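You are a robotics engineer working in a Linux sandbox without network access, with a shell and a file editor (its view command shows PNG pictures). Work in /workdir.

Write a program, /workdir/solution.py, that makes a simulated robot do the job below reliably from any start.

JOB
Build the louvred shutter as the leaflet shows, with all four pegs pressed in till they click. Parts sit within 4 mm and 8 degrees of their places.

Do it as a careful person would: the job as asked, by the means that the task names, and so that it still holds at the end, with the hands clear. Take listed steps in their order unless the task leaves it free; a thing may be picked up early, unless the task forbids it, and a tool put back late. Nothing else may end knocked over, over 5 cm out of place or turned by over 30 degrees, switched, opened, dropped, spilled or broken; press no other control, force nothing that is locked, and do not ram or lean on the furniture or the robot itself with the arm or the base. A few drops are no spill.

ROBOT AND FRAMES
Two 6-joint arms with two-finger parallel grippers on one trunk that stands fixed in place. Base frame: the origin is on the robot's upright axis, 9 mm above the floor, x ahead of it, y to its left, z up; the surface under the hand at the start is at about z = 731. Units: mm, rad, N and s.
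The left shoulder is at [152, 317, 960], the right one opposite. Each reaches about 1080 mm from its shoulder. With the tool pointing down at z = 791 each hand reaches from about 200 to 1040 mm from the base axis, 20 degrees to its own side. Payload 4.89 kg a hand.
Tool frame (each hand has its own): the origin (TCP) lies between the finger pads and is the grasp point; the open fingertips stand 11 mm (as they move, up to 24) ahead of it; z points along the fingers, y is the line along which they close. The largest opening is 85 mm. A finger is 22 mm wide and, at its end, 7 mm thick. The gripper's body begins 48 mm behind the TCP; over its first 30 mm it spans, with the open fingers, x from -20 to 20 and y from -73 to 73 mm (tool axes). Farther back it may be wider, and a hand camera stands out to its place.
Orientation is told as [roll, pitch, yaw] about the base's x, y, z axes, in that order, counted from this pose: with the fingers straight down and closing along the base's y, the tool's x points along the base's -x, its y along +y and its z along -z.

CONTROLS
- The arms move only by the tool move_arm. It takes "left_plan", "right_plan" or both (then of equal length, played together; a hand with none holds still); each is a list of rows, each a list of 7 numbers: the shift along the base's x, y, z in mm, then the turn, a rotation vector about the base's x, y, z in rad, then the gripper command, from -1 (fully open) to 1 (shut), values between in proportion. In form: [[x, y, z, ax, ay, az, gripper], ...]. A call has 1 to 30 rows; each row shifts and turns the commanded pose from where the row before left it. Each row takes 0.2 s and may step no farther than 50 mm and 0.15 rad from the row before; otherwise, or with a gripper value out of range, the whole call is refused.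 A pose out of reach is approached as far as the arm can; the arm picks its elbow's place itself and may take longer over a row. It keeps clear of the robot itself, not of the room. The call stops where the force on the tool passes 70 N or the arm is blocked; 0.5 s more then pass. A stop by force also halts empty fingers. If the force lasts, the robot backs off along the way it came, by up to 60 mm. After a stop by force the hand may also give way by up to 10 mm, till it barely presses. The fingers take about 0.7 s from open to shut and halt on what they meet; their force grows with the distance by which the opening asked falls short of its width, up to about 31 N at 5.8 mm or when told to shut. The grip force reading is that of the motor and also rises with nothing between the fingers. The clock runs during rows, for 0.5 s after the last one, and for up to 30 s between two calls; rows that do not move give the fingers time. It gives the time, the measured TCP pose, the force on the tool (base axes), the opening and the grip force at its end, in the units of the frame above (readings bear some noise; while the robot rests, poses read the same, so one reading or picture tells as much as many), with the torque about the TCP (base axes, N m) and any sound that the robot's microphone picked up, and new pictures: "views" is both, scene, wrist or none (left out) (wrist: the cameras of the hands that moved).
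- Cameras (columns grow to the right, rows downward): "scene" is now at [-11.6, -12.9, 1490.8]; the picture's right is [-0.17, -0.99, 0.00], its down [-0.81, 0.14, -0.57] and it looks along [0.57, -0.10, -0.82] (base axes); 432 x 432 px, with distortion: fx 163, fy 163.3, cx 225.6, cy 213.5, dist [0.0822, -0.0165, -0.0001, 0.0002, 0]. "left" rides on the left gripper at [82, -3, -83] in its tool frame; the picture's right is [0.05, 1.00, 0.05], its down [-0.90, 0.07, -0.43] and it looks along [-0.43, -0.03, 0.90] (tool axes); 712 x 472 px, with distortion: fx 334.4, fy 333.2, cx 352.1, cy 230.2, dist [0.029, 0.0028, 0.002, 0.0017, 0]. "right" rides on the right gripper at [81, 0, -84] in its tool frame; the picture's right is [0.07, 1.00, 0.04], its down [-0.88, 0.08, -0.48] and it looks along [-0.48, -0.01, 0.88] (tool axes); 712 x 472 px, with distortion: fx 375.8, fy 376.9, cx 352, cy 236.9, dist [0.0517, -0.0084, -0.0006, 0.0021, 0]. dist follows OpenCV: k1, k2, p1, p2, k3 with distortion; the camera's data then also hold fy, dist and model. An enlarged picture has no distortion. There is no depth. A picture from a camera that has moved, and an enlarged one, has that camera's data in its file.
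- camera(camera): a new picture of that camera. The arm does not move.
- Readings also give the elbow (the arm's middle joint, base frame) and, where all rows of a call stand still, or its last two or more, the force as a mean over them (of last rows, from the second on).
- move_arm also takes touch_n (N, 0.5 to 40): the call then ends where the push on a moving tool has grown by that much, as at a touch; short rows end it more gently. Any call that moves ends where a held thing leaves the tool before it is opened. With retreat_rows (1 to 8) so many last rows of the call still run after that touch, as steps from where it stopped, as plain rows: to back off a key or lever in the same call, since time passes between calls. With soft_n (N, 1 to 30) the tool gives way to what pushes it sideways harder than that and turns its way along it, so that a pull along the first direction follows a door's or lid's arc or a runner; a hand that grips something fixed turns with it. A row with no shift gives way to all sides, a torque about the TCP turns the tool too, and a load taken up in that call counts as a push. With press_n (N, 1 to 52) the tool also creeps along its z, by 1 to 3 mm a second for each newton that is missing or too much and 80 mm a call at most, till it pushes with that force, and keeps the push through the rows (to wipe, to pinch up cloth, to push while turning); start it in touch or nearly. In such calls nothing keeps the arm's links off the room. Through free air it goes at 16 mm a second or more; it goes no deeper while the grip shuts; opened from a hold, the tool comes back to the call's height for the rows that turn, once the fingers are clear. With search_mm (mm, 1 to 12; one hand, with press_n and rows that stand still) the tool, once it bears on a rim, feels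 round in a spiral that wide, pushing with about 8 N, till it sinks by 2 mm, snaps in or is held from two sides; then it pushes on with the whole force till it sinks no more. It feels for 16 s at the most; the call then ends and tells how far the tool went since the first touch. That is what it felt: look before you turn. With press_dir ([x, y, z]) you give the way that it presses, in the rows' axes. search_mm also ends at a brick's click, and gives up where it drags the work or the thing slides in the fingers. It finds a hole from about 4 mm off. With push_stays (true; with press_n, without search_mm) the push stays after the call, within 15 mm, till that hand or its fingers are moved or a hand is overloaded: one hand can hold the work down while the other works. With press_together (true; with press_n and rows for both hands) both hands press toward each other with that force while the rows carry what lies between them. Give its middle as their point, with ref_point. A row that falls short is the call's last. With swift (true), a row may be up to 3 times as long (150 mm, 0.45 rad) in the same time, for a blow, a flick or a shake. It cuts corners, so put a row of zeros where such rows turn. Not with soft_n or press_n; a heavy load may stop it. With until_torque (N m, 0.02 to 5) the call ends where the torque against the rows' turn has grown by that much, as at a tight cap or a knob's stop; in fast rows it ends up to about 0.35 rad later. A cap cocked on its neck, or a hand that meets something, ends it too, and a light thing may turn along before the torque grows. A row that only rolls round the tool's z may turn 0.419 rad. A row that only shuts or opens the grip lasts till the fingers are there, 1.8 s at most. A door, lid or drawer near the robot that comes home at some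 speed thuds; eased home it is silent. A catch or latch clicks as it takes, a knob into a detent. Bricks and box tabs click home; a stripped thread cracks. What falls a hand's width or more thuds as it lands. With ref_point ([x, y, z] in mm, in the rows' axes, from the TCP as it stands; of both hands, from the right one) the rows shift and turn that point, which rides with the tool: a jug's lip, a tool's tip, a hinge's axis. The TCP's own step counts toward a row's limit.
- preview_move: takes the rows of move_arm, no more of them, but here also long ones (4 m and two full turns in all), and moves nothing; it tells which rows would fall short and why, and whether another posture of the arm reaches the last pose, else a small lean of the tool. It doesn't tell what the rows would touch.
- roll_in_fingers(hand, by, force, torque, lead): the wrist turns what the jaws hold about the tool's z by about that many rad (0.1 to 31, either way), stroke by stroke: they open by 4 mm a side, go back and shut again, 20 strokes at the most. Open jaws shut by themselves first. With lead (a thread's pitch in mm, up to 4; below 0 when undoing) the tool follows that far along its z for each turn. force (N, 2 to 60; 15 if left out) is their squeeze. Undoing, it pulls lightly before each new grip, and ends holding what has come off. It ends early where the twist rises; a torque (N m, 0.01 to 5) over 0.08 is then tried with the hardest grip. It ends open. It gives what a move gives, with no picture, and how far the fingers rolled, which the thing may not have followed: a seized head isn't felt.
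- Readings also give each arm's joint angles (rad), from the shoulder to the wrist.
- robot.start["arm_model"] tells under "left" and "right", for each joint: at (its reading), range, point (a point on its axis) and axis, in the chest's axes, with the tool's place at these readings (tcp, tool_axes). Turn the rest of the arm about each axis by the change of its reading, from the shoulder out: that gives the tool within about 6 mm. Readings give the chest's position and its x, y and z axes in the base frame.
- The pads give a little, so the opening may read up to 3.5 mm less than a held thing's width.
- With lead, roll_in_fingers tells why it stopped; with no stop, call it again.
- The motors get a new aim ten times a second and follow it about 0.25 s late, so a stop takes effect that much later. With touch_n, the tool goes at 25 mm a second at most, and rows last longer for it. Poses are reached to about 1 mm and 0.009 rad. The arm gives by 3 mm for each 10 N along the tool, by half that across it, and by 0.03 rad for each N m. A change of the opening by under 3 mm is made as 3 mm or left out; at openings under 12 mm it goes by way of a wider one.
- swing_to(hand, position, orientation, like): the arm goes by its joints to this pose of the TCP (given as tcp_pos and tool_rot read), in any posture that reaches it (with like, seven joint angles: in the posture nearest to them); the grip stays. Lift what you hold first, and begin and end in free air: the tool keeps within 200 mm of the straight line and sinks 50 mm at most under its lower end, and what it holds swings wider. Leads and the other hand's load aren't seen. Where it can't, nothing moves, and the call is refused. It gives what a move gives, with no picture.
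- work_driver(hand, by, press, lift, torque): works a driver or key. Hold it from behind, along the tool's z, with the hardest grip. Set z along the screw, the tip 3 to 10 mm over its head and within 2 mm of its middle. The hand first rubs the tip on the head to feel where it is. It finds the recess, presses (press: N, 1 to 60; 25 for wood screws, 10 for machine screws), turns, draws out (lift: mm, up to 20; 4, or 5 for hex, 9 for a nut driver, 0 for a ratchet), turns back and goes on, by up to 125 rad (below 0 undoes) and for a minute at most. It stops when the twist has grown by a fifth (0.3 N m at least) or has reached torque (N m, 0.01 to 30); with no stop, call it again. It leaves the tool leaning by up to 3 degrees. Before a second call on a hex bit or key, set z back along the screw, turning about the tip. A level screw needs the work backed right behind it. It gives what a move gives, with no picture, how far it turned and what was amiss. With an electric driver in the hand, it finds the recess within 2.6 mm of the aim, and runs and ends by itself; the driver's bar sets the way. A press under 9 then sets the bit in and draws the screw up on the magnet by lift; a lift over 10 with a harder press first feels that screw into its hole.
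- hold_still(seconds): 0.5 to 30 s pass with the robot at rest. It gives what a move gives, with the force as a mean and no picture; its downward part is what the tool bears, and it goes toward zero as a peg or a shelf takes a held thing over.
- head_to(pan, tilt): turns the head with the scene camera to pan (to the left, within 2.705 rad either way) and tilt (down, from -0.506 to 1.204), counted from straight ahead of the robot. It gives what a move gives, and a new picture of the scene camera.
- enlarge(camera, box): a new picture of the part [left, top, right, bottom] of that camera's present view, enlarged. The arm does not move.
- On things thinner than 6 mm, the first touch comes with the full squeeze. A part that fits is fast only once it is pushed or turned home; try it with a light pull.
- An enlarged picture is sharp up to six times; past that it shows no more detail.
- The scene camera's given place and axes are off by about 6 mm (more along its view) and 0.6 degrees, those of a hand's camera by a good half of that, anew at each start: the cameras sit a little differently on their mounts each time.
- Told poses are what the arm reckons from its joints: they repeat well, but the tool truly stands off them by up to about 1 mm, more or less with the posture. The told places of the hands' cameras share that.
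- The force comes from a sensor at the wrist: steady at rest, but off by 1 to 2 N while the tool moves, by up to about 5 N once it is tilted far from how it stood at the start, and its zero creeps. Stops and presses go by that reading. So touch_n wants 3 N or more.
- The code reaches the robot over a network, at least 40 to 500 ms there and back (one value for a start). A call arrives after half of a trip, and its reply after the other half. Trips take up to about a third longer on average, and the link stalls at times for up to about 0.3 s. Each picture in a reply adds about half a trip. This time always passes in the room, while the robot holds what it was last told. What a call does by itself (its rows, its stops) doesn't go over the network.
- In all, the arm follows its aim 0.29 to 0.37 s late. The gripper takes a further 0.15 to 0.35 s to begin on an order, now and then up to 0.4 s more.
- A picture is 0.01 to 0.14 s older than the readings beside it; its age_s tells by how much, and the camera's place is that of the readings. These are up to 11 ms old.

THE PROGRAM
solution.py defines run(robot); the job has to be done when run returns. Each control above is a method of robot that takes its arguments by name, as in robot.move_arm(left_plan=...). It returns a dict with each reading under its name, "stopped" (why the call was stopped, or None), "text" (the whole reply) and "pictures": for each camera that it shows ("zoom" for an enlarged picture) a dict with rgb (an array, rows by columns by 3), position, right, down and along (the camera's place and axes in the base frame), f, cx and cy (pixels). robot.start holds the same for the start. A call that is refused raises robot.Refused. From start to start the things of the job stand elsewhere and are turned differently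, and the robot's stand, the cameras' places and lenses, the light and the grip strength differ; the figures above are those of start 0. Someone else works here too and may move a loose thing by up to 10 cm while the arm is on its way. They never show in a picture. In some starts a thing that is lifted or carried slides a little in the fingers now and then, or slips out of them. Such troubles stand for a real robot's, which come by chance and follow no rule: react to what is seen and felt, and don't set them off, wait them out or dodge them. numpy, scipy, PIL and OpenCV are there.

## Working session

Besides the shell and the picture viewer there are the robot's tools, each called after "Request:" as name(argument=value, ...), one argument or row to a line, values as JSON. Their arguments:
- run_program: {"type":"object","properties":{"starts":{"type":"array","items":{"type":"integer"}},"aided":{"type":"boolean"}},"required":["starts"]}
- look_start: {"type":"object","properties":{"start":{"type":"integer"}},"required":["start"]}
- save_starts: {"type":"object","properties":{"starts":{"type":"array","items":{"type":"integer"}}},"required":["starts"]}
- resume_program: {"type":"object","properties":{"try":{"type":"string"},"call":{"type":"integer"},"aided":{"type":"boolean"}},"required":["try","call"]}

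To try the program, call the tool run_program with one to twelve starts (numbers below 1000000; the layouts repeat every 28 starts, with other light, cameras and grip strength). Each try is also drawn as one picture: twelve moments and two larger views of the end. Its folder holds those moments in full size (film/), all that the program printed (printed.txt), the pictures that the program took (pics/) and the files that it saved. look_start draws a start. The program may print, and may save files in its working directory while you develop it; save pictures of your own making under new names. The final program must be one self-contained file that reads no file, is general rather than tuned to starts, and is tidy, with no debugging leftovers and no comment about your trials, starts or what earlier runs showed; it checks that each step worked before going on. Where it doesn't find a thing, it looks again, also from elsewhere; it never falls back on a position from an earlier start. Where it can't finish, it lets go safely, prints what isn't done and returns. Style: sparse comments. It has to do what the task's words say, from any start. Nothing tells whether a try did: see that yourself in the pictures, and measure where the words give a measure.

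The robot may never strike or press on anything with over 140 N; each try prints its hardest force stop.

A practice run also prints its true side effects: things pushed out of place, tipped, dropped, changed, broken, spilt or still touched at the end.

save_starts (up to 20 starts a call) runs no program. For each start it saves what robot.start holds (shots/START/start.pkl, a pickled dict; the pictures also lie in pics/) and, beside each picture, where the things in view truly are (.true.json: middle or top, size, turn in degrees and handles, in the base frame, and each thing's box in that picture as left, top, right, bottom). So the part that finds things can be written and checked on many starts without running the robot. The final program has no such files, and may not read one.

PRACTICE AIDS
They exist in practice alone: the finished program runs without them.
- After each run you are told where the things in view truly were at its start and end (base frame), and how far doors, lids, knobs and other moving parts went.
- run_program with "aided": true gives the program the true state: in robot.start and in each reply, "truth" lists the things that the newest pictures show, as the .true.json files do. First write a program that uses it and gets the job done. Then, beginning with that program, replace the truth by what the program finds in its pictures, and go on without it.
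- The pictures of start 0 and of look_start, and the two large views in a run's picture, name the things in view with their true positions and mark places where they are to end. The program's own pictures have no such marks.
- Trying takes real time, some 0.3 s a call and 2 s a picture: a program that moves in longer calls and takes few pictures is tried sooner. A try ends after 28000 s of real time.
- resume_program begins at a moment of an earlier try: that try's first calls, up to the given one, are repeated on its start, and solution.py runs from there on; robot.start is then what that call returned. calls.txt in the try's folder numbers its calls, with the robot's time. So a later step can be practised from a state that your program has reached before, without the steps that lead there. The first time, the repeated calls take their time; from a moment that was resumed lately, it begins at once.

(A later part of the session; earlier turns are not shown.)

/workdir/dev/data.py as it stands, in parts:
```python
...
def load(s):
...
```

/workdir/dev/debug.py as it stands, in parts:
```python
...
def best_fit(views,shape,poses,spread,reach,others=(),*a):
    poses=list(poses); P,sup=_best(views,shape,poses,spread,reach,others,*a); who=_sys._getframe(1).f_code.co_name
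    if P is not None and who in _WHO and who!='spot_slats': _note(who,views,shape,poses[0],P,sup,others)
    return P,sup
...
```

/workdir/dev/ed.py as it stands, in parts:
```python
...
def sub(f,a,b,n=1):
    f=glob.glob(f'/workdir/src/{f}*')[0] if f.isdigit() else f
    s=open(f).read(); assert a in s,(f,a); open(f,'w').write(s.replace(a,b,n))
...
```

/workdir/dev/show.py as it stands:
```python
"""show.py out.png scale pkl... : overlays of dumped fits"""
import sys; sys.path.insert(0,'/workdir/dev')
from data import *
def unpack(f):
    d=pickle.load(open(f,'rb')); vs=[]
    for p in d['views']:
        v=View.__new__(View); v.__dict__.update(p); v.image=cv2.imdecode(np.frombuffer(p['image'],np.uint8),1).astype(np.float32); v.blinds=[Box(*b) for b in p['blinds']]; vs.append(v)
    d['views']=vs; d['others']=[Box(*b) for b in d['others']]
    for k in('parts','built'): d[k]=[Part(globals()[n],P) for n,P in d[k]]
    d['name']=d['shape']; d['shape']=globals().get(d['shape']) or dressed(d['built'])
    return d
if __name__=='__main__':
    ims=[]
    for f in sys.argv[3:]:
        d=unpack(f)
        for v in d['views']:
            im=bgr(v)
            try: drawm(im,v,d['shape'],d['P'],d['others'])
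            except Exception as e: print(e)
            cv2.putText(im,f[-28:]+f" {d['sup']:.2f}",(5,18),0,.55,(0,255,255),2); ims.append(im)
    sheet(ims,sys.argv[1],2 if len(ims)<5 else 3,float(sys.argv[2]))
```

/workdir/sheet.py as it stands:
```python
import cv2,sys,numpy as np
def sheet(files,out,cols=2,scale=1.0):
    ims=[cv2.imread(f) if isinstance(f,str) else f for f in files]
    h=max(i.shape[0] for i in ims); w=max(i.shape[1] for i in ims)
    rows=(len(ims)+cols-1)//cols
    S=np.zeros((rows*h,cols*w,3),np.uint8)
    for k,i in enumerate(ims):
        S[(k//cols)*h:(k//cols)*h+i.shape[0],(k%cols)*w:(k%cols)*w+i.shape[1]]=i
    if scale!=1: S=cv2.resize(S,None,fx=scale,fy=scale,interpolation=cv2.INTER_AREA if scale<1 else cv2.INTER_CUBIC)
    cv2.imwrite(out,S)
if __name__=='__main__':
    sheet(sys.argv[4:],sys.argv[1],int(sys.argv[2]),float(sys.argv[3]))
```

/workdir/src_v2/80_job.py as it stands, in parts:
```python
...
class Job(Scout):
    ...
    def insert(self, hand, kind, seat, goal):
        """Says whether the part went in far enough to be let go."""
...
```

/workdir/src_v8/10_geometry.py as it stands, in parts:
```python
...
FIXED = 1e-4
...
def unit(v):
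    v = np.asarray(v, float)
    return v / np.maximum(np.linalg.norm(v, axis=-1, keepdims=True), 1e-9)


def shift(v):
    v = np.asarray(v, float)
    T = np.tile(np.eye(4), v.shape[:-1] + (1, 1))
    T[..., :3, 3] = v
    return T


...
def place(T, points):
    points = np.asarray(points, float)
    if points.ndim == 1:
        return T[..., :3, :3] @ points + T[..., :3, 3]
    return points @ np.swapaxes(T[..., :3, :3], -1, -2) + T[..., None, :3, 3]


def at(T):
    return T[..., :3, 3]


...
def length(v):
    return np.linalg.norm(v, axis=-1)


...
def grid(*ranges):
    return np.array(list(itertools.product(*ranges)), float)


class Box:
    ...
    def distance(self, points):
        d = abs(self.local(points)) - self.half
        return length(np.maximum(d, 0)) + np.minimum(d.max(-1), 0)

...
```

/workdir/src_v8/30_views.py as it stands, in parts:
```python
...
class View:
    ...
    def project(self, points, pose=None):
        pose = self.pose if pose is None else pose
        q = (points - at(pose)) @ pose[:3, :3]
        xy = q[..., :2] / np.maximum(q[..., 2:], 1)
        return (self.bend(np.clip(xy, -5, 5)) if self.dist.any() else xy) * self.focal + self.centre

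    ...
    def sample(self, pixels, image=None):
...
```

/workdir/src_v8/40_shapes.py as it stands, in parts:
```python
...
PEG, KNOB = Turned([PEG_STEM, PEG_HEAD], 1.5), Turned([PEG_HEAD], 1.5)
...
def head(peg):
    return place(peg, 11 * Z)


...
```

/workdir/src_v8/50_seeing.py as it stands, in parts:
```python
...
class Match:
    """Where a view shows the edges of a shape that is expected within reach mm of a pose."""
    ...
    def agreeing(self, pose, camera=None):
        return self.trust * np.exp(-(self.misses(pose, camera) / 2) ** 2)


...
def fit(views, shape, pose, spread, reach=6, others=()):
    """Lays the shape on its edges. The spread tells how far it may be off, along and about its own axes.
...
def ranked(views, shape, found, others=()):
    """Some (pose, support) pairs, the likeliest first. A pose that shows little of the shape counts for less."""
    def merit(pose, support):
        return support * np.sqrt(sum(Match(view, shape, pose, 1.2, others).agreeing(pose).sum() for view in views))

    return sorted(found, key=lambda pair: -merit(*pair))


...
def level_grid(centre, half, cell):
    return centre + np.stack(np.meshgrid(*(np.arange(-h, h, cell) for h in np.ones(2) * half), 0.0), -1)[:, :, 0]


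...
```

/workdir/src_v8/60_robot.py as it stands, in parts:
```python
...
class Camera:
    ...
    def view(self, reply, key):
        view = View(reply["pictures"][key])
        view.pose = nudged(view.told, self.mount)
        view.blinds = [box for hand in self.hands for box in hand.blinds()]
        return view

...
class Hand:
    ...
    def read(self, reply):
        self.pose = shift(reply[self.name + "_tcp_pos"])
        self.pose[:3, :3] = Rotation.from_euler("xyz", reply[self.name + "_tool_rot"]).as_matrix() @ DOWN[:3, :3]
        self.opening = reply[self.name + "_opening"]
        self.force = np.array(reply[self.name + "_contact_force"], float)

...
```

```bash
cd /workdir && export OMP_NUM_THREADS=1 OPENBLAS_NUM_THREADS=1; R=runs/035_start2047; python dev/show.py v/a.png 0.6 $R/f332_confirm_peg.pkl $R/f400_confirm_peg.pkl $R/f463_confirm_peg.pkl $R/f672_confirm_peg.pkl $R/f638_confirm_peg.pkl  $R/f357_confirm_peg.pkl; sed -n 239,320p src/75_scout.py; grep -n "def " src/5*.py src/4*.py | cut -c1-140
```

```text
    def could_be_peg(self, views, pose, others):
        seen = [Match(view, KNOB, pose, 1, others).sought / max(Match(view, KNOB, pose, 1).sought, 1) for view in views]
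        colours = np.array([view.sample(view.project(level_grid(head(pose), 4, 1))) for view in views])
        return np.mean(seen) > 0.45 and np.mean(colours[..., 0] > colours[..., 1]) > 0.6 \
            and place(pose, PEG.hull)[:, 2].min() > self.table - 4.5 and all(box.distance(head(pose)) > 3 for box in others)

    def confirm_peg(self, point):
        others = self.boxes()
        views = [self.peer(point, 230).zoom(point, 55)]
        pose, merit = peg_close_up(views[0], point, 25, others)
        if merit < 0.4:
            return
        ray, lying = unit(at(pose) - at(views[0].pose)), pose[2, 2] < 0.7
        aside = unit(np.cross(pose[:3, 2], Z)) if lying else X
        views.append(self.peer(head(pose), 230, ray + np.copysign(0.6, aside[0]) * aside).zoom(at(pose), 55))
        on_its_head = shift(head(pose) + head(np.eye(4))) @ DOWN
        found = [best_fit(views, PEG, shift(np.outer(range(-36, 49, 6), ray)) @ stance, (6, 6, 6, tilt, tilt, FIXED), 4, others)
                 for stance, tilt in [(pose, 0.25), (on_its_head, 0.02)][:2 - lying]]
        for pose, support in sorted(found, key=lambda f: -f[1]):
            if support > 0.5 and self.could_be_peg(views, pose, others):
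                across, axis = (X, pose[2, 2] * Z) if abs(pose[2, 2]) > 0.985 else (Z, pose[:3, 2])
                self.loose.append(Part(PEG, axes_pose(at(pose), across, axis)))
                return

    def peg_views(self, home):
        """Yields pictures in which to look for pegs, with the area of each, the likeliest first."""
        for near in *(hand.lost_at for hand in self.hands if hand.lost_at is not None), home:
            with contextlib.suppress(OutOfSight):
                yield [self.peer(self.above(near, 60), 290).look()], near, 250
        yield self.overview(), self.middle(0), (330, 800)
        spots = place(flat_pose(self.above(at(self.frame.pose), 60), self.bearing), grid((-190, 0, 190), range(-690, 700, 230), (0,)))
        for near in sorted(spots, key=lambda spot: length(spot - home)):
            with contextlib.suppress(OutOfSight):
                yield [self.peer(near, 220).look()], near, 160

    def find_pegs(self):
        home, hints, tried = at(self.fixtures.get(TRAY, self.frame).pose), [], []

        def promise(hint):
            merit, point, _ = hint
            return merit * (1 - length(point - home) / 4000) * 0.7 ** sum(length((point - spot)[:2]) < 15 for spot in self.barren)

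        def follow(least, most):
            for _, point, eye in sorted((hint for hint in hints if promise(hint) > least), key=promise, reverse=True):
                known = [box for part in self.parts() if part.shape is PEG for box in part.boxes()]
                beyond, missing = point + 50 * unit(point - eye), self.missing(PEG)
                fresh = all(length((point - other)[:2]) > 12 for other in tried) and not hidden(beyond[None], eye, known, 2)[0]
                if fresh and most and missing > 0:
                    most -= 1
                    tried.append(point)
                    with contextlib.suppress(OutOfSight):
                        self.confirm_peg(point)
                    self.barren += [point] * (self.missing(PEG) == missing)

        hints += [(1, head(part.pose), head(part.pose) + Z) for part in self.doubted.get(PEG, ())]
        for views, centre, half in self.peg_views(home):
            eye, others = at(views[0].pose), self.boxes()
            hints += [(merit, head(pose), eye) for merit, pose in peg_hints(views, self.table, centre, half, others)]
            hints += [(merit, point, eye) for view in views for merit, point in specks(view, self.above(centre, 12), half, others)]
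            follow(0.2, 6)
            if self.missing(PEG) <= 0:
                return
        follow(0.05, 25)

    def forget(self, shape):
        self.doubted[shape] = self.of_kind(shape) or self.doubted.get(shape, ())
        self.loose = [part for part in self.loose if part.shape is not shape]

    def find(self, shape):
        {SLAT: self.find_slats, STRIP: self.find_strips, PEG: self.find_pegs}[shape]()
        for hand in self.hands if self.missing(shape) <= 0 else ():
            hand.lost_at = None


src/50_seeing.py:3:def harmonics(angle, signed):
src/50_seeing.py:7:def edge_field(image, colour):
src/50_seeing.py:19:def sweep(views, shape, stances, centre, half, cell, block=400, apart=30, others=(), by_colour=True):
src/50_seeing.py:38:    def dropped(points):
src/50_seeing.py:63:def edge_normals(project, points, along, out):
src/50_seeing.py:72:    def __init__(self, view, shape, pose, reach, others=()):
src/50_seeing.py:100:    def misses(self, pose, camera=None):
src/50_seeing.py:104:    def agreeing(self, pose, camera=None):
src/50_seeing.py:108:def solve(misses, trust, spread, start, softness):
src/50_seeing.py:119:def fit(views, shape, pose, spread, reach=6, others=()):
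src/50_seeing.py:142:def ranked(views, shape, found, others=()):
src/50_seeing.py:144:    def merit(pose, support):
src/50_seeing.py:150:def sliding(shape, normal, play, wobble=0.6, rise=0.6):
src/50_seeing.py:158:def distinct(shape, found):
src/50_seeing.py:167:def best_fit(views, shape, poses, spread, reach, others=(), enough=1):
src/50_seeing.py:176:def adjust_mount(sightings, frame, frame_spread, mount_spread):
src/50_seeing.py:188:def stands_out(views, pose, others):
src/50_seeing.py:202:def peg_hints(views, table, centre, half, others):
src/50_seeing.py:215:def level_grid(centre, half, cell):
src/50_seeing.py:219:def specks(view, centre, half, others):
src/50_seeing.py:224:    def jutting(values):
src/50_seeing.py:236:def peg_close_up(view, centre, half, others):
src/50_seeing.py:248:def patches(views, colour, centre, half, others):
src/50_seeing.py:257:def surplus(view, colour, known):
src/50_seeing.py:267:def fill_silhouettes(views, shape, centre, known, others, rng):
src/50_seeing.py:284:    def poses(u):
src/50_seeing.py:287:    def cover(T):
src/55_grasps.py:3:def pinches(face, width, tilts, offsets, depths, sides=(1,), rolls=(0,), cost=0, by_corner=False):
src/55_grasps.py:16:def peg_pinches(face, width, *args, **options):
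src/55_grasps.py:20:    def under_pads(points, margin):
src/55_grasps.py:29:def upward(poses):
src/55_grasps.py:42:    def __init__(self, name, shape, seats, flips, grasps, shorts, hover, marks):
src/55_grasps.py:48:    def offsets(self, seat, pose):
src/55_grasps.py:51:    def way_out(self, seat, goals):
src/40_shapes.py:3:def ramp(v, low, high):
src/40_shapes.py:7:def white(rgb):
src/40_shapes.py:12:def teal(rgb):
src/40_shapes.py:17:def reddish(rgb):
src/40_shapes.py:22:def rim(corners, spacing, up=Z):
src/40_shapes.py:31:def hole_rim(centre, side=1):
src/40_shapes.py:35:def face_rim(box, up, spacing):
src/40_shapes.py:47:    def __init__(self, boxes, colour, rims):
src/40_shapes.py:51:    def outline(self, eye):
src/40_shapes.py:59:    def __init__(self, box, colour, rounding, spacing):
src/40_shapes.py:63:    def outline(self, eye):
src/40_shapes.py:75:    def __init__(self, pieces, spacing):
src/40_shapes.py:82:    def outline(self, eye):
src/40_shapes.py:85:        def flat(points):
src/40_shapes.py:109:def both_sides(low, high, mirror):
src/40_shapes.py:113:def frame_shape():
src/40_shapes.py:125:def strip_shapes():
src/40_shapes.py:133:def board_shape(boxes, holes=()):
src/40_shapes.py:157:    def __init__(self, shape, pose):
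src/40_shapes.py:160:    def boxes(self):
src/40_shapes.py:164:def head(peg):
src/40_shapes.py:168:def dressed(built):
```

View /workdir/v/a.png

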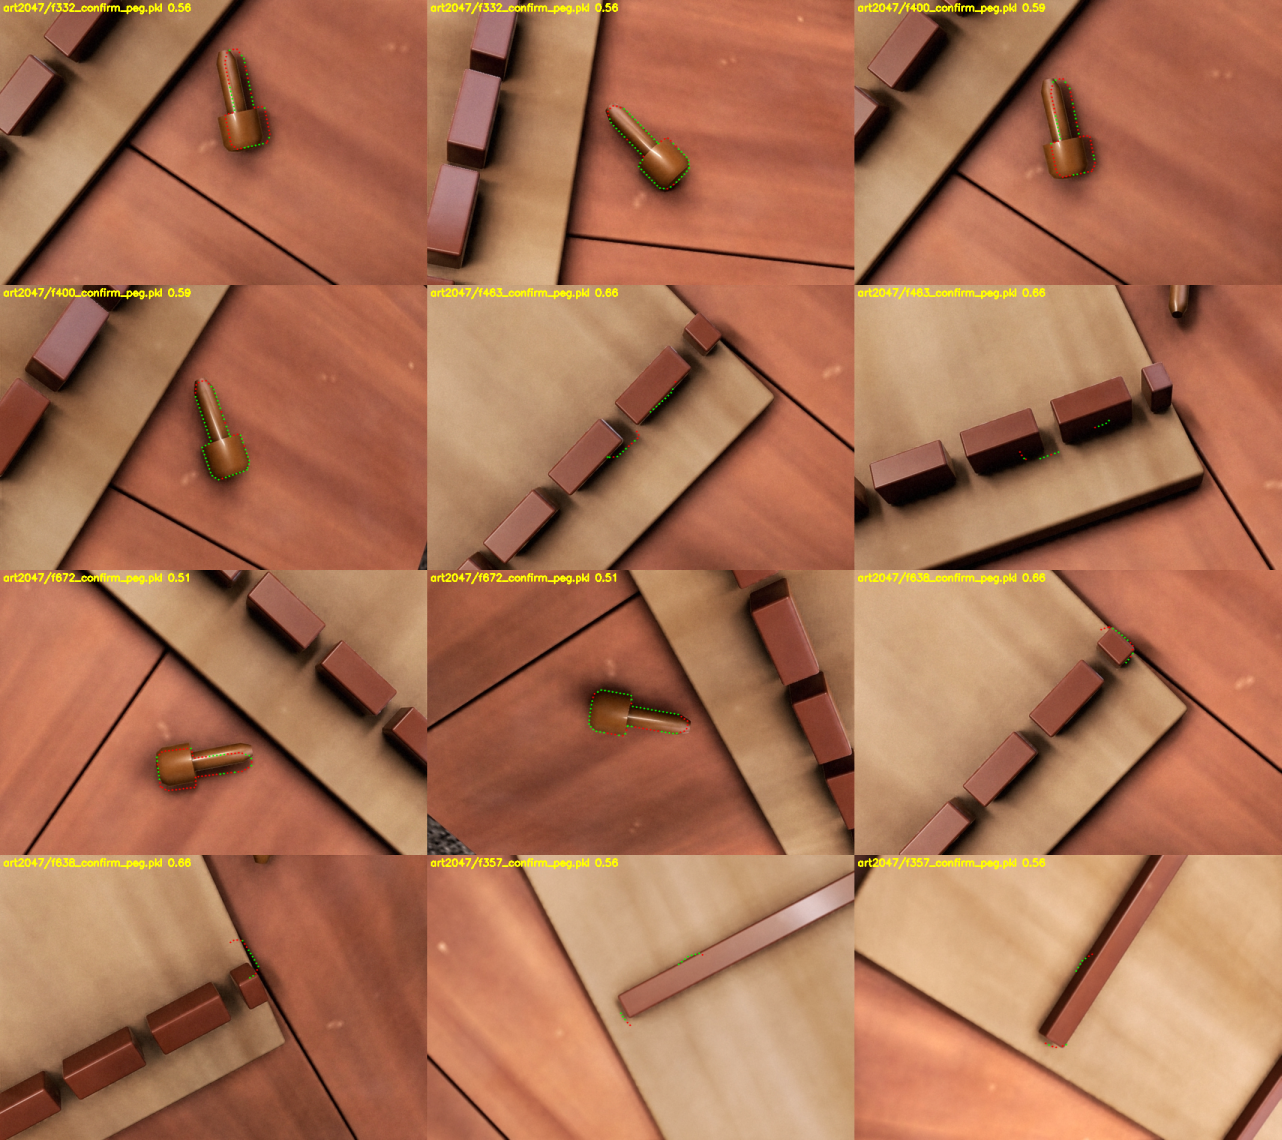

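```bash
cd /workdir && sed -n 63,175p src/50_seeing.py; sed -n 236,247p src/50_seeing.py; sed -n 72,107p src/40_shapes.py; grep -n "KNOB\b" src/*.py | head; grep -n "pkl" -B12 -A8 dev/debug.py | cut -c1-220 | head -70
```

```text
def edge_normals(project, points, along, out):
    spots = project(points)
    normals = unit(project(points + 0.2 * along) - spots)[:, ::-1] * (1, -1)
    return spots, normals * np.sign((normals * (project(points + 0.2 * out) - spots)).sum(-1, keepdims=True))


class Match:
    """Where a view shows the edges of a shape that is expected within reach mm of a pose."""

    def __init__(self, view, shape, pose, reach, others=()):
        edges = shape.outline(place(inv(pose), at(view.pose)))
        for sideways in (-1.5, 1.5):
            edges = edges[view.sees(place(pose, edges[:, 0] + sideways * edges[:, 2]), others)]
        self.view, self.points, self.outward, self.sought = view, edges[:, 0], edges[:, 2], len(edges)
        spots, self.normals = edge_normals(lambda q: view.project(place(pose, q)), *np.swapaxes(edges, 0, 1))
        self.scale = np.maximum(view.depth(place(pose, self.points)), 20) / view.focal[0]
        pitch = np.maximum(reach / self.scale / 8, 0.5)
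        steps = np.arange(-14, 15)
        across = (pitch[:, None] * self.normals)[:, None, None]
        lines = spots[:, None, None] + across * steps[:, None] + across[..., ::-1] * (1, -1) * np.arange(-2, 3)[:, None, None]
        profile = view.sample(lines).mean(1)
        slope = length(ndimage.gaussian_filter1d(profile, 1, 1, 1))
        contrast = np.maximum(slope - ndimage.uniform_filter1d(slope, 15, 1), 0) / (length(profile) + 20)
        merit = contrast / (contrast + 0.03) * (slope == ndimage.maximum_filter1d(slope, 3, 1))
        if shape.colour:
            inside = shape.colour(profile)
            inside = np.exp(2 * (inside - inside.max(1, keepdims=True))) if shape.colour is white else inside
            step = np.roll(inside, 3, 1) - np.roll(inside, -3, 1) * (0.6 if shape.colour is teal else 1)
            merit *= np.clip(step + 0.6 * (shape.colour is reddish), 0, 1)
        k = np.argmax((merit * np.exp(-(steps / 10) ** 2))[:, 4:-4], 1) + 4
        n = np.arange(len(k))
        before, peak, after = slope[n, k - 1], slope[n, k], slope[n, k + 1]
        fine = np.clip(0.5 * (after - before) / np.maximum(2 * peak - before - after, 1e-6), -0.5, 0.5)
        self.pixels = spots + self.normals * (pitch * (steps[k] + fine))[:, None]
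        self.trust = ramp(merit[n, k], 0.1, 0.35) * view.inside(self.pixels)
        self.blur = 0.25 + 0.35 * self.scale

    def misses(self, pose, camera=None):
        """Distances from the found edges, in units of their accuracy."""
        return ((self.view.project(place(pose, self.points), camera) - self.pixels) * self.normals).sum(-1) * self.scale / self.blur

    def agreeing(self, pose, camera=None):
        return self.trust * np.exp(-(self.misses(pose, camera) / 2) ** 2)


def solve(misses, trust, spread, start, softness):
    """Robust least squares with a prior of the given spread around zero."""
    x = start.copy()
    for _ in range(4):
        r = misses(x)
        J = np.stack([(misses(x + 0.001 * step) - r) / 0.001 for step in np.diag(spread)], 1)
        w = 0.2 * trust / (1 + (r / softness) ** 2) ** 2
        x -= spread * np.linalg.solve(J.T @ (w[:, None] * J) + np.eye(len(x)), J.T @ (w * r) + x / spread)
    return x


def fit(views, shape, pose, spread, reach=6, others=()):
    """Lays the shape on its edges. The spread tells how far it may be off, along and about its own axes.

    Gives the pose and the share of its visible outline that the views confirm, marked down for each end that they don't.
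    """
    spread, d = np.array(spread, float), np.zeros(6)
    shape = STRIP_ON_EDGE if shape is STRIP and abs(pose[2, 1]) > 0.8 else shape
    for width in np.geomspace(max(reach, 1.2), 1.2, 3 + (reach > 3) + (reach > 8)):
        matches = [Match(view, shape, nudged(pose, d), width, others) for view in views]
        if sum(m.sought for m in matches) < 12:
            return pose, 0.0
        d = solve(lambda x: np.concatenate([m.misses(nudged(pose, x)) for m in matches]),
                  np.concatenate([m.trust for m in matches]), spread, d,
                  np.maximum(width / np.concatenate([m.blur for m in matches]), 2.5))
    pose = nudged(pose, d)
    support = np.concatenate([m.agreeing(pose) for m in matches]).mean()
    matches = [Match(view, shape, pose, 3.5, others) for view in views if shape.ends]
    for end in shape.ends:
        trust = np.concatenate([m.trust[m.outward @ end > 0.3] for m in matches])
        support *= np.interp(trust.mean(), (0.1, 0.4), (0.5, 1)) if len(trust) > 2 else 1
    return pose, support


def ranked(views, shape, found, others=()):
    """Some (pose, support) pairs, the likeliest first. A pose that shows little of the shape counts for less."""
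    def merit(pose, support):
        return support * np.sqrt(sum(Match(view, shape, pose, 1.2, others).agreeing(pose).sum() for view in views))

    return sorted(found, key=lambda pair: -merit(*pair))


def sliding(shape, normal, play, wobble=0.6, rise=0.6):
    """The spread of a shape that can slide and turn on a plane, given by its normal in the shape's axes."""
    across = abs(normal) > 0.7
    levers = length(np.cross(np.eye(3)[:, None], shape.hull)).max(1)
    spread = np.r_[np.where(across, rise, play), np.where(across, play, wobble) / levers]
    return spread * (1, 1, 1, 1, 1, FIXED if shape is PEG else 1)


def distinct(shape, found):
    """Of (merit, pose) pairs, those that do not lie in a better one."""
    kept = []
    for merit, pose in sorted(found, key=lambda f: -f[0]):
        if all(box.distance(at(pose)) > 6 for _, other in kept for box in Part(shape, other).boxes()):
            kept.append((merit, pose))
    return kept


def best_fit(views, shape, poses, spread, reach, others=(), enough=1):
    best = None, -1.0
    for pose in poses:
        best = max(fit(views, shape, pose, spread, reach, others), best, key=lambda found: found[1])
        if best[1] > enough:
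            break
    return best


def peg_close_up(view, centre, half, others):
    """The most peg-like thing near a point: its pose, but for its distance, and its merit."""
    lying = flat_pose(centre[2] * Z, np.radians(np.arange(0, 360, 7.5))) @ turn(Y, np.pi / 2)
    best = None, 0.0
    for by_colour, (shape, stances) in itertools.product((False, True), ((PEG, lying), (KNOB, [shift((centre[2] - 12) * Z)]))):
        for _, pose in sweep([view], shape, stances, centre, half, 0.6, 100, 2, others, by_colour)[:3]:
            pose, support = fit([view], PEG, pose, (8, 8, 8, 0.25, 0.25, FIXED), 2, others)
            merit = support * (0.7 + 0.3 * stands_out([view], pose, others))
            best = max(best, (pose, merit), key=lambda b: b[1])
    return best



    ends = ()

    def __init__(self, pieces, spacing):
        spokes = turn(Z, np.arange(40) * np.pi / 20)[:, :3, 0]
        self.clouds = [np.concatenate([z * Z + r * spokes for z, r in piece]) for piece in pieces]
        self.boxes = [Box.between(c.min(0), c.max(0)) for c in self.clouds]
        self.hull = np.concatenate(self.clouds)[::10]
        self.colour, self.spacing = reddish, spacing

    def outline(self, eye):
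        axes = axes_pose(eye, (0.3, 0.5, 0.8), -eye)[:3, :3]

        def flat(points):
            q = (points - eye) @ axes
            return (q[:, :2] / q[:, 2:] * length(eye)).astype(np.float32)

        rings = [c[cv2.convexHull(flat(c), returnPoints=False)[:, 0]] for c in self.clouds]
        rows = []
        for ring in rings:
            closed = np.concatenate([ring, ring[:1]])
            run = np.r_[0, np.cumsum(length(np.diff(flat(closed), axis=0)))]
            marks = np.arange(0, run[-1], self.spacing)
            k = np.searchsorted(run, marks, "right") - 1
            along = closed[k + 1] - closed[k]
            p = closed[k] + along * ((marks - run[k]) / (run[k + 1] - run[k]))[:, None]
            out = unit(np.cross(unit(along), eye - p))
            out *= np.sign((out * (p - ring.mean(0))).sum(-1, keepdims=True))
            clear = np.ones(len(p), bool)
            for other in map(flat, rings):
                side, to = np.roll(other, -1, 0) - other, flat(p + 0.5 * out)[:, None] - other
                left = side[:, 0] * to[..., 1] > side[:, 1] * to[..., 0]
                clear &= left.any(1) & ~left.all(1)
            rows.append(np.stack([p, np.cross(out, unit(eye - p)), out], 1)[clear])
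        return np.concatenate(rows)

src/40_shapes.py:148:PEG, KNOB = Turned([PEG_STEM, PEG_HEAD], 1.5), Turned([PEG_HEAD], 1.5)
src/50_seeing.py:206:    for shape, stances, level in ((PEG, lying, 12), (KNOB, [shift((0, 0, table + 31))], 43)):
src/50_seeing.py:240:    for by_colour, (shape, stances) in itertools.product((False, True), ((PEG, lying), (KNOB, [shift((centre[2] - 12) * Z)]))):
src/75_scout.py:150:            hits = sweep(views, KNOB, [shift(self.above(0 * X, 31))], centre, 130, 1.5, 260, 10, others)
src/75_scout.py:151:            self.note(PEG, [fit(views, KNOB, pose, (2, 2, 1, 0.01, 0.01, FIXED), 3, others) for _, pose in hits[:10]], 0.65)
src/75_scout.py:240:        seen = [Match(view, KNOB, pose, 1, others).sought / max(Match(view, KNOB, pose, 1).sought, 1) for view in views]
29-def best_fit(views,shape,poses,spread,reach,others=(),*a):
30-    poses=list(poses); P,sup=_best(views,shape,poses,spread,reach,others,*a); who=_sys._getframe(1).f_code.co_name
31-    if P is not None and who in _WHO and who!='spot_slats': _note(who,views,shape,poses[0],P,sup,others)
32-    return P,sup
33-def _pack(v): return dict(v.__dict__,image=cv2.imencode('.jpg',v.image.astype(np.uint8),[1,97,cv2.IMWRITE_JPEG_SAMPLING_FACTOR,0x111111])[1].tobytes(),blinds=[(b.pose,b.half) for b in v.blinds])
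34-def _note(who,views,shape,pose,P,sup,others):
35-    nm=_NAMES.get(id(shape),'WORK'); tr=''
36-    c=[t for t in _S['truth'] or [] if t['name'].endswith(nm.lower())]
37-    if c: tr='true '+str(min((place(inv(P),np.array(t['centre'])) for t in c),key=length))
38-    if who in('calibrate','spot_frame','find_leaflet','find_board') and sup>.5: return
39-    LOG('  fit',who,nm,f'{sup:.2f}','d',_pose(inv(pose)@P),tr); j=_S['job']
40-    _pickle.dump(dict(who=who,shape=nm,views=[_pack(v) for v in views],pose=pose,P=P,sup=sup,others=[(b.pose,b.half) for b in others],truth=_S['truth'],table=j.table,
41:        parts=[(_NAMES[id(p.shape)],p.pose) for p in j.parts()],built=[(_NAMES[id(p.shape)],p.pose) for p in j.built],hands=[(h.pose,h.opening,h.hold if h.load else None) for h in j.hands]),open(f"f{_S['n']:03d}_{who}
42-def _wrap(cls,name,after):
43-    f=getattr(cls,name,None)
44-    if not f: return
45-    def g(self,*a,**k):
46-        try: r=f(self,*a,**k)
47-        except (Setback,_S['Refused']) as e:
48-            if not getattr(e,'told',0): LOG('SETBACK' if not isinstance(e,OutOfSight) else 'unseen',name,e); e.told=1
49-            raise
```

```bash
cd /workdir && export OMP_NUM_THREADS=1 OPENBLAS_NUM_THREADS=1; head -20 dev/data.py; ls runs/0{23,24,27,34,35}_*/f*_confirm_peg.pkl | wc -l; cat > dev/t40.py <<'E'
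import sys; sys.path.insert(0,'/workdir/dev')
from show import *
import glob, time
from multiprocessing import Pool
def could(views,pose,others,table):
    seen=[Match(view,KNOB,pose,1,others).sought/max(Match(view,KNOB,pose,1).sought,1) for view in views]
    colours=np.array([view.sample(view.project(level_grid(head(pose),4,1))) for view in views])
    return bool(np.mean(seen)>.45 and np.mean(colours[...,0]>colours[...,1])>.6 and place(pose,PEG.hull)[:,2].min()>table-4.5 and all(b.distance(head(pose))>3 for b in others))
def one(f):
    d=unpack(f); views,others=d['views'],d['others']
    ray=unit(at(d['pose'])-at(views[0].pose)); st=shift(36*ray)@d['pose']
    stances=[(st,.25)] if st[2,2]>-.99 else [(shift(head(st)-head(np.eye(4))),.25),(st,.02)]
    T=[np.array(t['centre']) for t in d['truth'] or [] if t['name'].endswith('peg')]
    def info(P,s): 
        return dict(P=P,s=s,n=[Match(v,PEG,P,1.2,others).agreeing(P).sum() for v in views],sought=[Match(v,PEG,P,1.2,others).sought for v in views],ok=could(views,P,others,d['table']),err=min([length(t-at(P)) for t in T],default=999))
    old,new=[],[]; t0=time.time()
    for stance,tilt in stances:
        spread=(6,6,6,tilt,tilt,FIXED)
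        found=[fit(views,PEG,shift(k*ray)@stance,spread,4,others) for k in range(-36,49,6)]
        old.append(info(*max(found,key=lambda f:f[1])))
        best=ranked(views,PEG,found,others)[0]
        found=[best]+[fit(views,PEG,best[0]@shift(s),spread,3,others) for s in grid((-4,0,4),(-4,0,4),(0,))]
        new.append(info(*ranked(views,PEG,found,others)[0]))
    return dict(f=f,old=old,new=new,t=time.time()-t0)
if __name__=='__main__':
    fs=sorted(f for r in sys.argv[1:] for f in glob.glob(f'runs/{r}_*/f*_confirm_peg.pkl'))
    with Pool(2) as p: res=p.map(one,fs,4)
    pickle.dump(res,open('/tmp/t40.pkl','wb')); print(len(res),np.mean([r['t'] for r in res]))
E
time python dev/t40.py 023 024 027 034 035
```

```text
import sys,os,glob,json,pickle
os.chdir('/workdir'); sys.path.insert(0,'/workdir')
from sheet import sheet
for f in sorted(glob.glob('src/*.py')): exec(compile(open(f).read(),f,'exec'))
np.set_printoptions(precision=2,suppress=True,linewidth=200)
STARTS=[s for s in range(112,140) if s not in(124,138)]
def pic(f):
    d=json.load(open(f[:-4]+'.json')); d['rgb']=cv2.imread(f)[:,:,::-1]
    return d
def load(s):
    r=[x for x in glob.glob(f'runs/0*_start{s}') if int(x[5:8])<=10][0]
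    meta,truth=pickle.load(open(r+'/meta.pkl','rb'))
    fs=sorted(glob.glob(r+'/pics/*.png'))[3:]
    fs=fs[:len(meta)]
    vs=[]
    for f,m in zip(fs,meta):
        v=View(pic(f)); v.label=m['label'].split()[0]; v.T=m['T']; v.file=f
        v.cam=m['cam'] if m['cam']!='zoom' else (m['label'].split()+['scene'])[1]
        if v.cam!='scene': v.blinds=[b.moved(m['T'][v.cam]) for b in hand_boxes(85)]
        vs.append(v)
464
464 0.955482656071926
real	3m45.074s
user	7m19.452s
sys	0m1.217s
```

```bash
cd /workdir && cat > dev/t41.py <<'E'
import pickle,numpy as np
np.set_printoptions(precision=0,suppress=True)
R=pickle.load(open('/tmp/t40.pkl','rb'))
def pick(L,f):
    for x in sorted(L,key=lambda x:-x['s']):
        if f(x): return x
rules={'old':('old',lambda x:x['s']>.5 and x['ok']),'new':('new',lambda x:x['s']>.5 and x['ok'])}
for n in(20,25,30,35,40): rules[f'new n>{n}']=('new',lambda x,n=n:x['s']>.5 and x['ok'] and sum(x['n'])>n)
real=[r for r in R if min(x['err'] for x in r['old']+r['new'])<10]
print(len(real),'real')
for k,(w,f) in rules.items():
    P=[pick(r[w],f) for r in R]; e=np.array([p['err'] for p in P if p])
    print(k,'good',(e<3).sum(),'rough',((e>=3)&(e<25)).sum(),'false',((e>=25)&(e<999)).sum(),'notruth',(e==999).sum(),'missed',sum(pick(r[w],f) is None for r in real))
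for r in R:
    a,b=pick(r['old'],rules['old'][1]),pick(r['new'],rules['new'][1])
    isreal=any(r is q for q in real)
    if (a and a['err']>3) or (b and b['err']>3) or (isreal and not(a and b)) or (b and sum(b['n'])<45):
        s=lambda L:' '.join(f"[s{x['s']:.2f} n{np.array(x['n'])} {'ok' if x['ok'] else 'no'} e{x['err']:.0f}]" for x in L)
        print(r['f'][5:-16],s(r['old']),'=>',s(r['new']))
E
python dev/t41.py | cut -c1-200
```

```text
297 real
old good 279 rough 11 false 1 notruth 1 missed 7
new good 290 rough 2 false 1 notruth 1 missed 5
new n>20 good 290 rough 2 false 1 notruth 1 missed 5
new n>25 good 290 rough 2 false 1 notruth 1 missed 5
new n>30 good 290 rough 2 false 1 notruth 1 missed 5
new n>35 good 290 rough 2 false 1 notruth 1 missed 5
new n>40 good 290 rough 2 false 1 notruth 1 missed 5
023_start405/f351 [s0.97 n[26. 25.] ok e3] [s0.77 n[32. 31.] ok e20] => [s0.96 n[34. 30.] ok e2] [s0.77 n[32. 31.] ok e20]
023_start407/f387 [s0.99 n[29. 25.] ok e4] [s0.74 n[25. 18.] ok e20] => [s0.98 n[35. 25.] ok e3] [s0.74 n[25. 19.] ok e20]
023_start409/f679 [s0.84 n[29. 35.] no e22] [s0.50 n[18. 23.] ok e3] => [s0.84 n[29. 35.] no e22] [s0.52 n[18. 23.] ok e3]
023_start410/f1371 [s0.50 n[39. 28.] ok e610] => [s0.50 n[39. 28.] ok e610]
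023_start410/f430 [s0.63 n[33. 51.] ok e4] => [s0.86 n[60. 60.] ok e2]
024_start337/f304 [s0.66 n[56. 34.] ok e3] => [s0.93 n[62. 64.] ok e0]
024_start395/f352 [s0.60 n[48. 29.] ok e3] => [s0.75 n[53. 49.] ok e1]
024_start395/f436 [s0.51 n[28. 40.] ok e4] => [s0.58 n[22. 57.] no e7]
024_start395/f460 [s0.57 n[54. 24.] no e7] => [s0.69 n[54. 46.] ok e1]
024_start402/f523 [s0.63 n[53. 34.] no e7] => [s0.85 n[58. 56.] ok e1]
027_start442/f301 [s0.65 n[55. 33.] no e7] => [s0.78 n[59. 54.] ok e2]
027_start443/f288 [s0.95 n[23. 23.] ok e3] [s0.66 n[21. 17.] ok e20] => [s0.92 n[33. 22.] ok e3] [s0.67 n[21. 17.] ok e19]
034_start2030/f328 [s0.50 n[30. 37.] ok e3] => [s0.75 n[57. 46.] ok e1]
035_start2042/f370 [s0.88 n[25. 23.] ok e4] [s0.66 n[28. 14.] ok e20] => [s0.89 n[27. 23.] ok e3] [s0.66 n[29. 15.] ok e19]
035_start2047/f332 [s0.53 n[51. 23.] no e8] => [s0.56 n[51. 25.] no e8]
035_start2047/f400 [s0.45 n[48. 14.] no e13] => [s0.56 n[25. 53.] no e7]
035_start2047/f477 [s0.52 n[43. 27.] ok e999] => [s0.52 n[43. 27.] ok e999]
035_start2047/f624 [s0.55 n[23. 51.] no e7] => [s0.73 n[52. 47.] ok e1]
035_start2047/f634 [s0.61 n[26. 54.] no e7] => [s0.61 n[25. 56.] no e7]
035_start2047/f672 [s0.53 n[30. 40.] ok e4] => [s0.63 n[54. 32.] no e7]
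```

```bash
cd /workdir && export OMP_NUM_THREADS=1 OPENBLAS_NUM_THREADS=1; python - <<'E'
s=open('dev/t40.py').read()
s=s.replace("found=[best]+[fit(views,PEG,best[0]@shift(s),spread,3,others) for s in grid((-4,0,4),(-4,0,4),(0,))]","found=[best]+[fit(views,PEG,shift(k*unit(at(best[0])-at(v.pose)))@best[0],spread,3,others) for v in views for k in (-12,-8,-4,4,8,12)]")
open('dev/t40.py','w').write(s)
s=open('dev/t41.py').read()
s=s.replace("""for n in(20,25,30,35,40): rules[f'new n>{n}']=('new',lambda x,n=n:x['s']>.5 and x['ok'] and sum(x['n'])>n)""","""for n in(.53,.55,.6,.65): rules[f'new s>{n}']=('new',lambda x,n=n:x['s']>n and x['ok'])""")
open('dev/t41.py','w').write(s)
E
python dev/t40.py 023 024 027 034 035; python dev/t41.py | cut -c1-200
```

```text
464 1.068917069969506
297 real
old good 279 rough 11 false 1 notruth 1 missed 7
new good 295 rough 2 false 1 notruth 1 missed 0
new s>0.53 good 295 rough 1 false 0 notruth 0 missed 1
new s>0.55 good 295 rough 1 false 0 notruth 0 missed 1
new s>0.6 good 295 rough 1 false 0 notruth 0 missed 1
new s>0.65 good 294 rough 1 false 0 notruth 0 missed 2
023_start405/f351 [s0.97 n[26. 25.] ok e3] [s0.77 n[32. 31.] ok e20] => [s0.96 n[34. 30.] ok e2] [s0.77 n[32. 31.] ok e20]
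023_start407/f387 [s0.99 n[29. 25.] ok e4] [s0.74 n[25. 18.] ok e20] => [s0.98 n[35. 25.] ok e3] [s0.77 n[26. 18.] ok e20]
023_start409/f679 [s0.84 n[29. 35.] no e22] [s0.50 n[18. 23.] ok e3] => [s0.84 n[29. 35.] no e22] [s0.53 n[19. 23.] ok e3]
023_start410/f1371 [s0.50 n[39. 28.] ok e610] => [s0.50 n[39. 28.] ok e610]
023_start410/f430 [s0.63 n[33. 51.] ok e4] => [s0.86 n[60. 60.] ok e2]
024_start337/f304 [s0.66 n[56. 34.] ok e3] => [s0.93 n[62. 64.] ok e0]
024_start395/f352 [s0.60 n[48. 29.] ok e3] => [s0.75 n[54. 50.] ok e1]
024_start395/f436 [s0.51 n[28. 40.] ok e4] => [s0.83 n[57. 57.] ok e1]
024_start395/f460 [s0.57 n[54. 24.] no e7] => [s0.80 n[55. 53.] ok e1]
024_start402/f523 [s0.63 n[53. 34.] no e7] => [s0.85 n[58. 57.] ok e1]
027_start442/f301 [s0.65 n[55. 33.] no e7] => [s0.86 n[61. 59.] ok e2]
027_start443/f288 [s0.95 n[23. 23.] ok e3] [s0.66 n[21. 17.] ok e20] => [s0.95 n[23. 23.] ok e3] [s0.66 n[21. 17.] ok e19]
034_start2030/f328 [s0.50 n[30. 37.] ok e3] => [s0.75 n[57. 46.] ok e1]
035_start2042/f370 [s0.88 n[25. 23.] ok e4] [s0.66 n[28. 14.] ok e20] => [s0.87 n[33. 21.] ok e2] [s0.67 n[29. 14.] ok e20]
035_start2047/f332 [s0.53 n[51. 23.] no e8] => [s0.76 n[54. 50.] ok e1]
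035_start2047/f400 [s0.45 n[48. 14.] no e13] => [s0.78 n[53. 55.] ok e1]
035_start2047/f477 [s0.52 n[43. 27.] ok e999] => [s0.52 n[44. 26.] ok e999]
035_start2047/f624 [s0.55 n[23. 51.] no e7] => [s0.74 n[53. 47.] ok e1]
035_start2047/f634 [s0.61 n[26. 54.] no e7] => [s0.81 n[52. 59.] ok e1]
035_start2047/f672 [s0.53 n[30. 40.] ok e4] => [s0.70 n[49. 48.] ok e1]
```

```bash
cd /workdir && export OMP_NUM_THREADS=1 OPENBLAS_NUM_THREADS=1; python dev/show.py v/a.png 0.6 runs/023_start409/f679_confirm_peg.pkl runs/035_start2047/f477_confirm_peg.pkl
```

```text
(no output)
```

View /workdir/v/a.png

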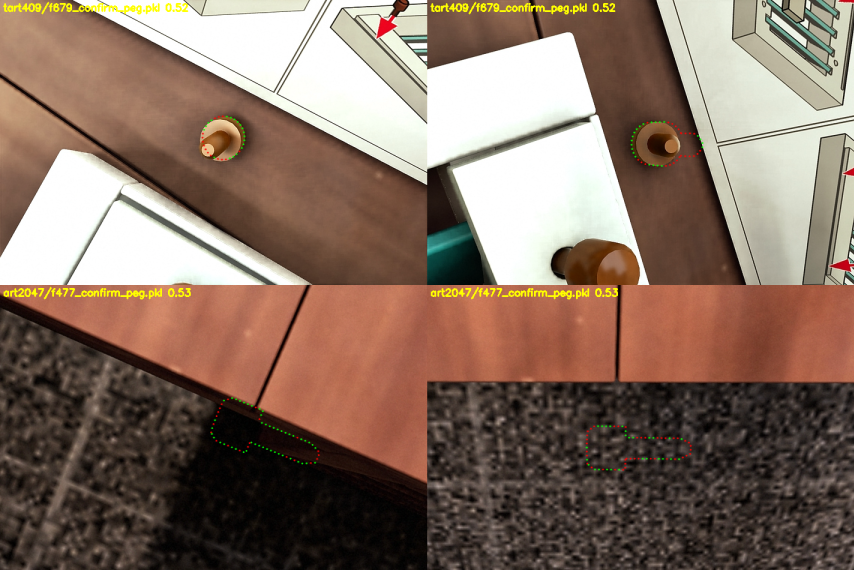

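```bash
cd /workdir && export OMP_NUM_THREADS=1 OPENBLAS_NUM_THREADS=1; sed -i 's/(st,.02)/(st,.25)/' dev/t40.py; python dev/t40.py 020 023 024 027 034 035; python dev/t41.py | cut -c1-200 | grep -v "2047\|395"; python - <<'E'
import pickle,numpy as np
R=pickle.load(open('/tmp/t40.pkl','rb'))
g=sorted((r['new'][0]['s']-r['new'][1]['s'],r['new'][0]['s'],r['f'][5:-16]) for r in R if len(r['new'])==2 and r['new'][0]['err']<5)
print([(round(a,2),round(b,2),c) for a,b,c in g[:6]],len(g))
for r in R:
    if len(r['new'])==2 and r['new'][1]['err']<8: print(r['f'],[(round(x['s'],2),x['ok'],round(x['err'],1),round(x['P'][2,2],3)) for x in r['new']])
E
```

```text
580 1.048879471318475
335 real
old good 317 rough 10 false 3 notruth 2 missed 8
new good 333 rough 2 false 4 notruth 1 missed 0
new s>0.53 good 333 rough 1 false 2 notruth 0 missed 1
new s>0.55 good 333 rough 1 false 1 notruth 0 missed 1
new s>0.6 good 333 rough 1 false 0 notruth 0 missed 1
new s>0.65 good 332 rough 1 false 0 notruth 0 missed 2
020_start338/f650 [s0.58 n[19. 33.] no e8] [s0.47 n[0. 7.] no e17] => [s0.58 n[25. 39.] no e4] [s0.50 n[24. 23.] ok e22]
020_start340/f1714 [s0.50 n[18. 22.] no e999] [s0.53 n[19. 19.] ok e999] => [s0.48 n[21. 25.] ok e999] [s0.54 n[21. 22.] no e999]
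020_start349/f1572 [s0.50 n[21. 24.] ok e802] [s0.50 n[19. 25.] ok e822] => [s0.53 n[19. 27.] ok e808] [s0.49 n[22. 23.] ok e797]
020_start349/f1727 [s0.54 n[21. 26.] ok e813] [s0.57 n[19. 28.] no e855] => [s0.55 n[22. 25.] ok e813] [s0.56 n[21. 36.] ok e855]
020_start349/f1997 [s0.51 n[36. 30.] ok e456] => [s0.53 n[39. 31.] ok e456]
023_start405/f351 [s0.97 n[26. 25.] ok e3] [s0.69 n[28. 16.] ok e18] => [s0.96 n[34. 30.] ok e2] [s0.75 n[31. 26.] ok e19]
023_start407/f387 [s0.99 n[29. 25.] ok e4] [s0.78 n[28. 20.] ok e20] => [s0.98 n[35. 25.] ok e3] [s0.79 n[28. 20.] ok e20]
023_start410/f1371 [s0.50 n[39. 28.] ok e610] => [s0.50 n[39. 28.] ok e610]
023_start410/f430 [s0.63 n[33. 51.] ok e4] => [s0.86 n[60. 60.] ok e2]
024_start337/f304 [s0.66 n[56. 34.] ok e3] => [s0.93 n[62. 64.] ok e0]
024_start402/f523 [s0.63 n[53. 34.] no e7] => [s0.85 n[58. 57.] ok e1]
027_start442/f301 [s0.65 n[55. 33.] no e7] => [s0.86 n[61. 59.] ok e2]
027_start443/f288 [s0.95 n[23. 23.] ok e3] [s0.73 n[20. 16.] ok e20] => [s0.95 n[23. 23.] ok e3] [s0.73 n[23. 16.] ok e19]
034_start2030/f328 [s0.50 n[30. 37.] ok e3] => [s0.75 n[57. 46.] ok e1]
035_start2042/f370 [s0.88 n[25. 23.] ok e4] [s0.68 n[20. 14.] ok e19] => [s0.87 n[33. 21.] ok e2] [s0.68 n[25. 19.] ok e20]
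[(np.float64(0.02), np.float64(0.82), '024_start429/f281'), (np.float64(0.06), np.float64(0.8), '020_start342/f670'), (np.float64(0.07), np.float64(0.86), '027_start428/f274'), (np.float64(0.08), np.float64(0.58), '020_start338/f650'), (np.float64(0.08), np.float64(0.92), '034_start2035/f290'), (np.float64(0.09), np.float64(0.77), '027_start441/f335')] 148
runs/023_start409/f679_confirm_peg.pkl [(np.float64(0.84), False, np.float64(21.7), np.float64(0.962)), (np.float64(0.81), True, np.float64(1.9), np.float64(-0.96))]
```

```bash
cd /workdir && export OMP_NUM_THREADS=1 OPENBLAS_NUM_THREADS=1; python - <<'E'
import sys; sys.path.insert(0,'dev')
from ed import *
sub('75','''        found = [best_fit(views, PEG, shift(np.outer(range(-36, 49, 6), ray)) @ stance, (6, 6, 6, tilt, tilt, FIXED), 4, others)
                 for stance, tilt in [(pose, 0.25), (on_its_head, 0.02)][:2 - lying]]
        for pose, support in sorted(found, key=lambda f: -f[1]):
            if support > 0.5 and''','''        for stance in [pose] if lying else [pose, on_its_head]:
            pose, support = range_peg(views, stance, others)
            if support > 0.57 and''')
sub('50','''def patches(views''','''def range_peg(views, pose, others):
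    """Slides a peg along the views' lines of sight to where they agree on it."""
    for guides, steps, reach in (views[:1], range(-36, 49, 6), 4), (views, range(-12, 13, 4), 3):
        guesses = [shift(step * unit(at(pose) - at(view.pose))) @ pose for view in guides for step in steps]
        found = [fit(views, PEG, guess, (6, 6, 6, 0.25, 0.25, FIXED), reach, others) for guess in guesses]
        pose, support = ranked(views, PEG, found, others)[0]
    return pose, support


def patches(views''')
E
sed -n 15,32p dev/debug.py | cut -c1-200; python - <<'E'
import pickle,numpy as np
R=pickle.load(open('/tmp/t40.pkl','rb'))
print(sorted(round(float(x['s']),2) for r in R for x in r['new'] if x['err']<4)[:25])
E
grep -n "PEG" src/80_job.py src/70_bench.py | cut -c1-190
```

```text
            if 'truth' in rep and rep.get('pictures'): _S['truth']=rep['truth']
            odd=[l for l in rep['text'].split('\n') if not l.startswith(('clock','left','right','chest','head','stopped'))] if name=='move_arm' else []
            if rep.get('stopped') or odd:
                h='left' if 'left_plan' in k else 'right'
                LOG('  !',h,(rep.get('stopped') or '').replace('the force on the tool changed by as much as was asked; the commanded pose now lies on the row\'s line, as far along as the tool got','to
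            return rep
        return call
_fit=fit
_WHO=set(Job.__dict__)|set(Scout.__dict__)
def fit(views,shape,pose,spread,reach=6,others=()):
    P,sup=_fit(views,shape,pose,spread,reach,others); who=_sys._getframe(1).f_code.co_name
    if who in _WHO and not who.startswith(('spot_','refine_')): _note(who,views,shape,pose,P,sup,others); _S['sup']=sup; _S['P0']=pose
    return P,sup
_best=best_fit
def best_fit(views,shape,poses,spread,reach,others=(),*a):
    poses=list(poses); P,sup=_best(views,shape,poses,spread,reach,others,*a); who=_sys._getframe(1).f_code.co_name
    if P is not None and who in _WHO and who!='spot_slats': _note(who,views,shape,poses[0],P,sup,others)
    return P,sup
[0.58, 0.64, 0.66, 0.69, 0.7, 0.74, 0.74, 0.75, 0.75, 0.75, 0.75, 0.76, 0.76, 0.76, 0.76, 0.76, 0.77, 0.77, 0.78, 0.78, 0.78, 0.8, 0.8, 0.8, 0.81]
src/80_job.py:77:        return [camera.zoom(at(pose), 45) if shape is PEG else camera.look()]
src/80_job.py:115:        if support < 0.6 and len(views) > 1 and shape is not PEG:
src/80_job.py:192:        spots = flat_pose(top + np.outer((0, 0.2, -0.2), lengthwise * (kind is not PEGS)), heading(lengthwise))
src/80_job.py:305:            poses = (lying[:, None] @ PEGS.flips @ inv(hand.hold)).reshape(-1, 4, 4)
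src/80_job.py:311:                self.loose.append(Part(PEG, hand.pose @ hand.hold))
src/80_job.py:314:                return self.pick(PEGS, seats)
src/80_job.py:351:        hole, views = seat[0, 3] * X, self.close_views(hand.camera, PEG, hand.pose @ hand.hold)
src/80_job.py:369:        if kind is not PEGS:
src/80_job.py:374:            lay = hand.width == PEG_LENGTH or not self.reaches(self.other(hand), kind, seats[0])
src/80_job.py:391:        if kind is PEGS and self.setbacks:
src/80_job.py:396:        frame = self.check_frame([hand.camera.look()] if kind is PEGS else views) @ shift(self.dither())
src/80_job.py:398:        if not {SLATS: self.insert_slat, STRIPS: self.insert_strip, PEGS: self.insert_peg}[kind](hand, frame, seats[0], goal):
src/80_job.py:416:            views = self.close_views(self.peer(place(frame @ seat, 15 * Z), 220, (0.6, 0, -1)), PEG, frame @ seat)
src/80_job.py:417:            shape, offsets, spread = PEG, np.outer(range(0, 19, 3), Z), (1.5, 1.5, 4, 0.05, 0.05, FIXED)
src/80_job.py:423:        if length(off[:, :3 if kind is STRIPS else 2]).max() < (6 if kind is PEGS else 3.5):
src/80_job.py:443:        top = place(self.frame.pose, np.r_[place(peg, 15 * Z)[:2], PEGS.seats[0, 2, 3] + PEG_LENGTH / 2])
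src/80_job.py:518:            if kind is PEGS and not self.laden():
src/80_job.py:531:        if kind is PEGS:
```

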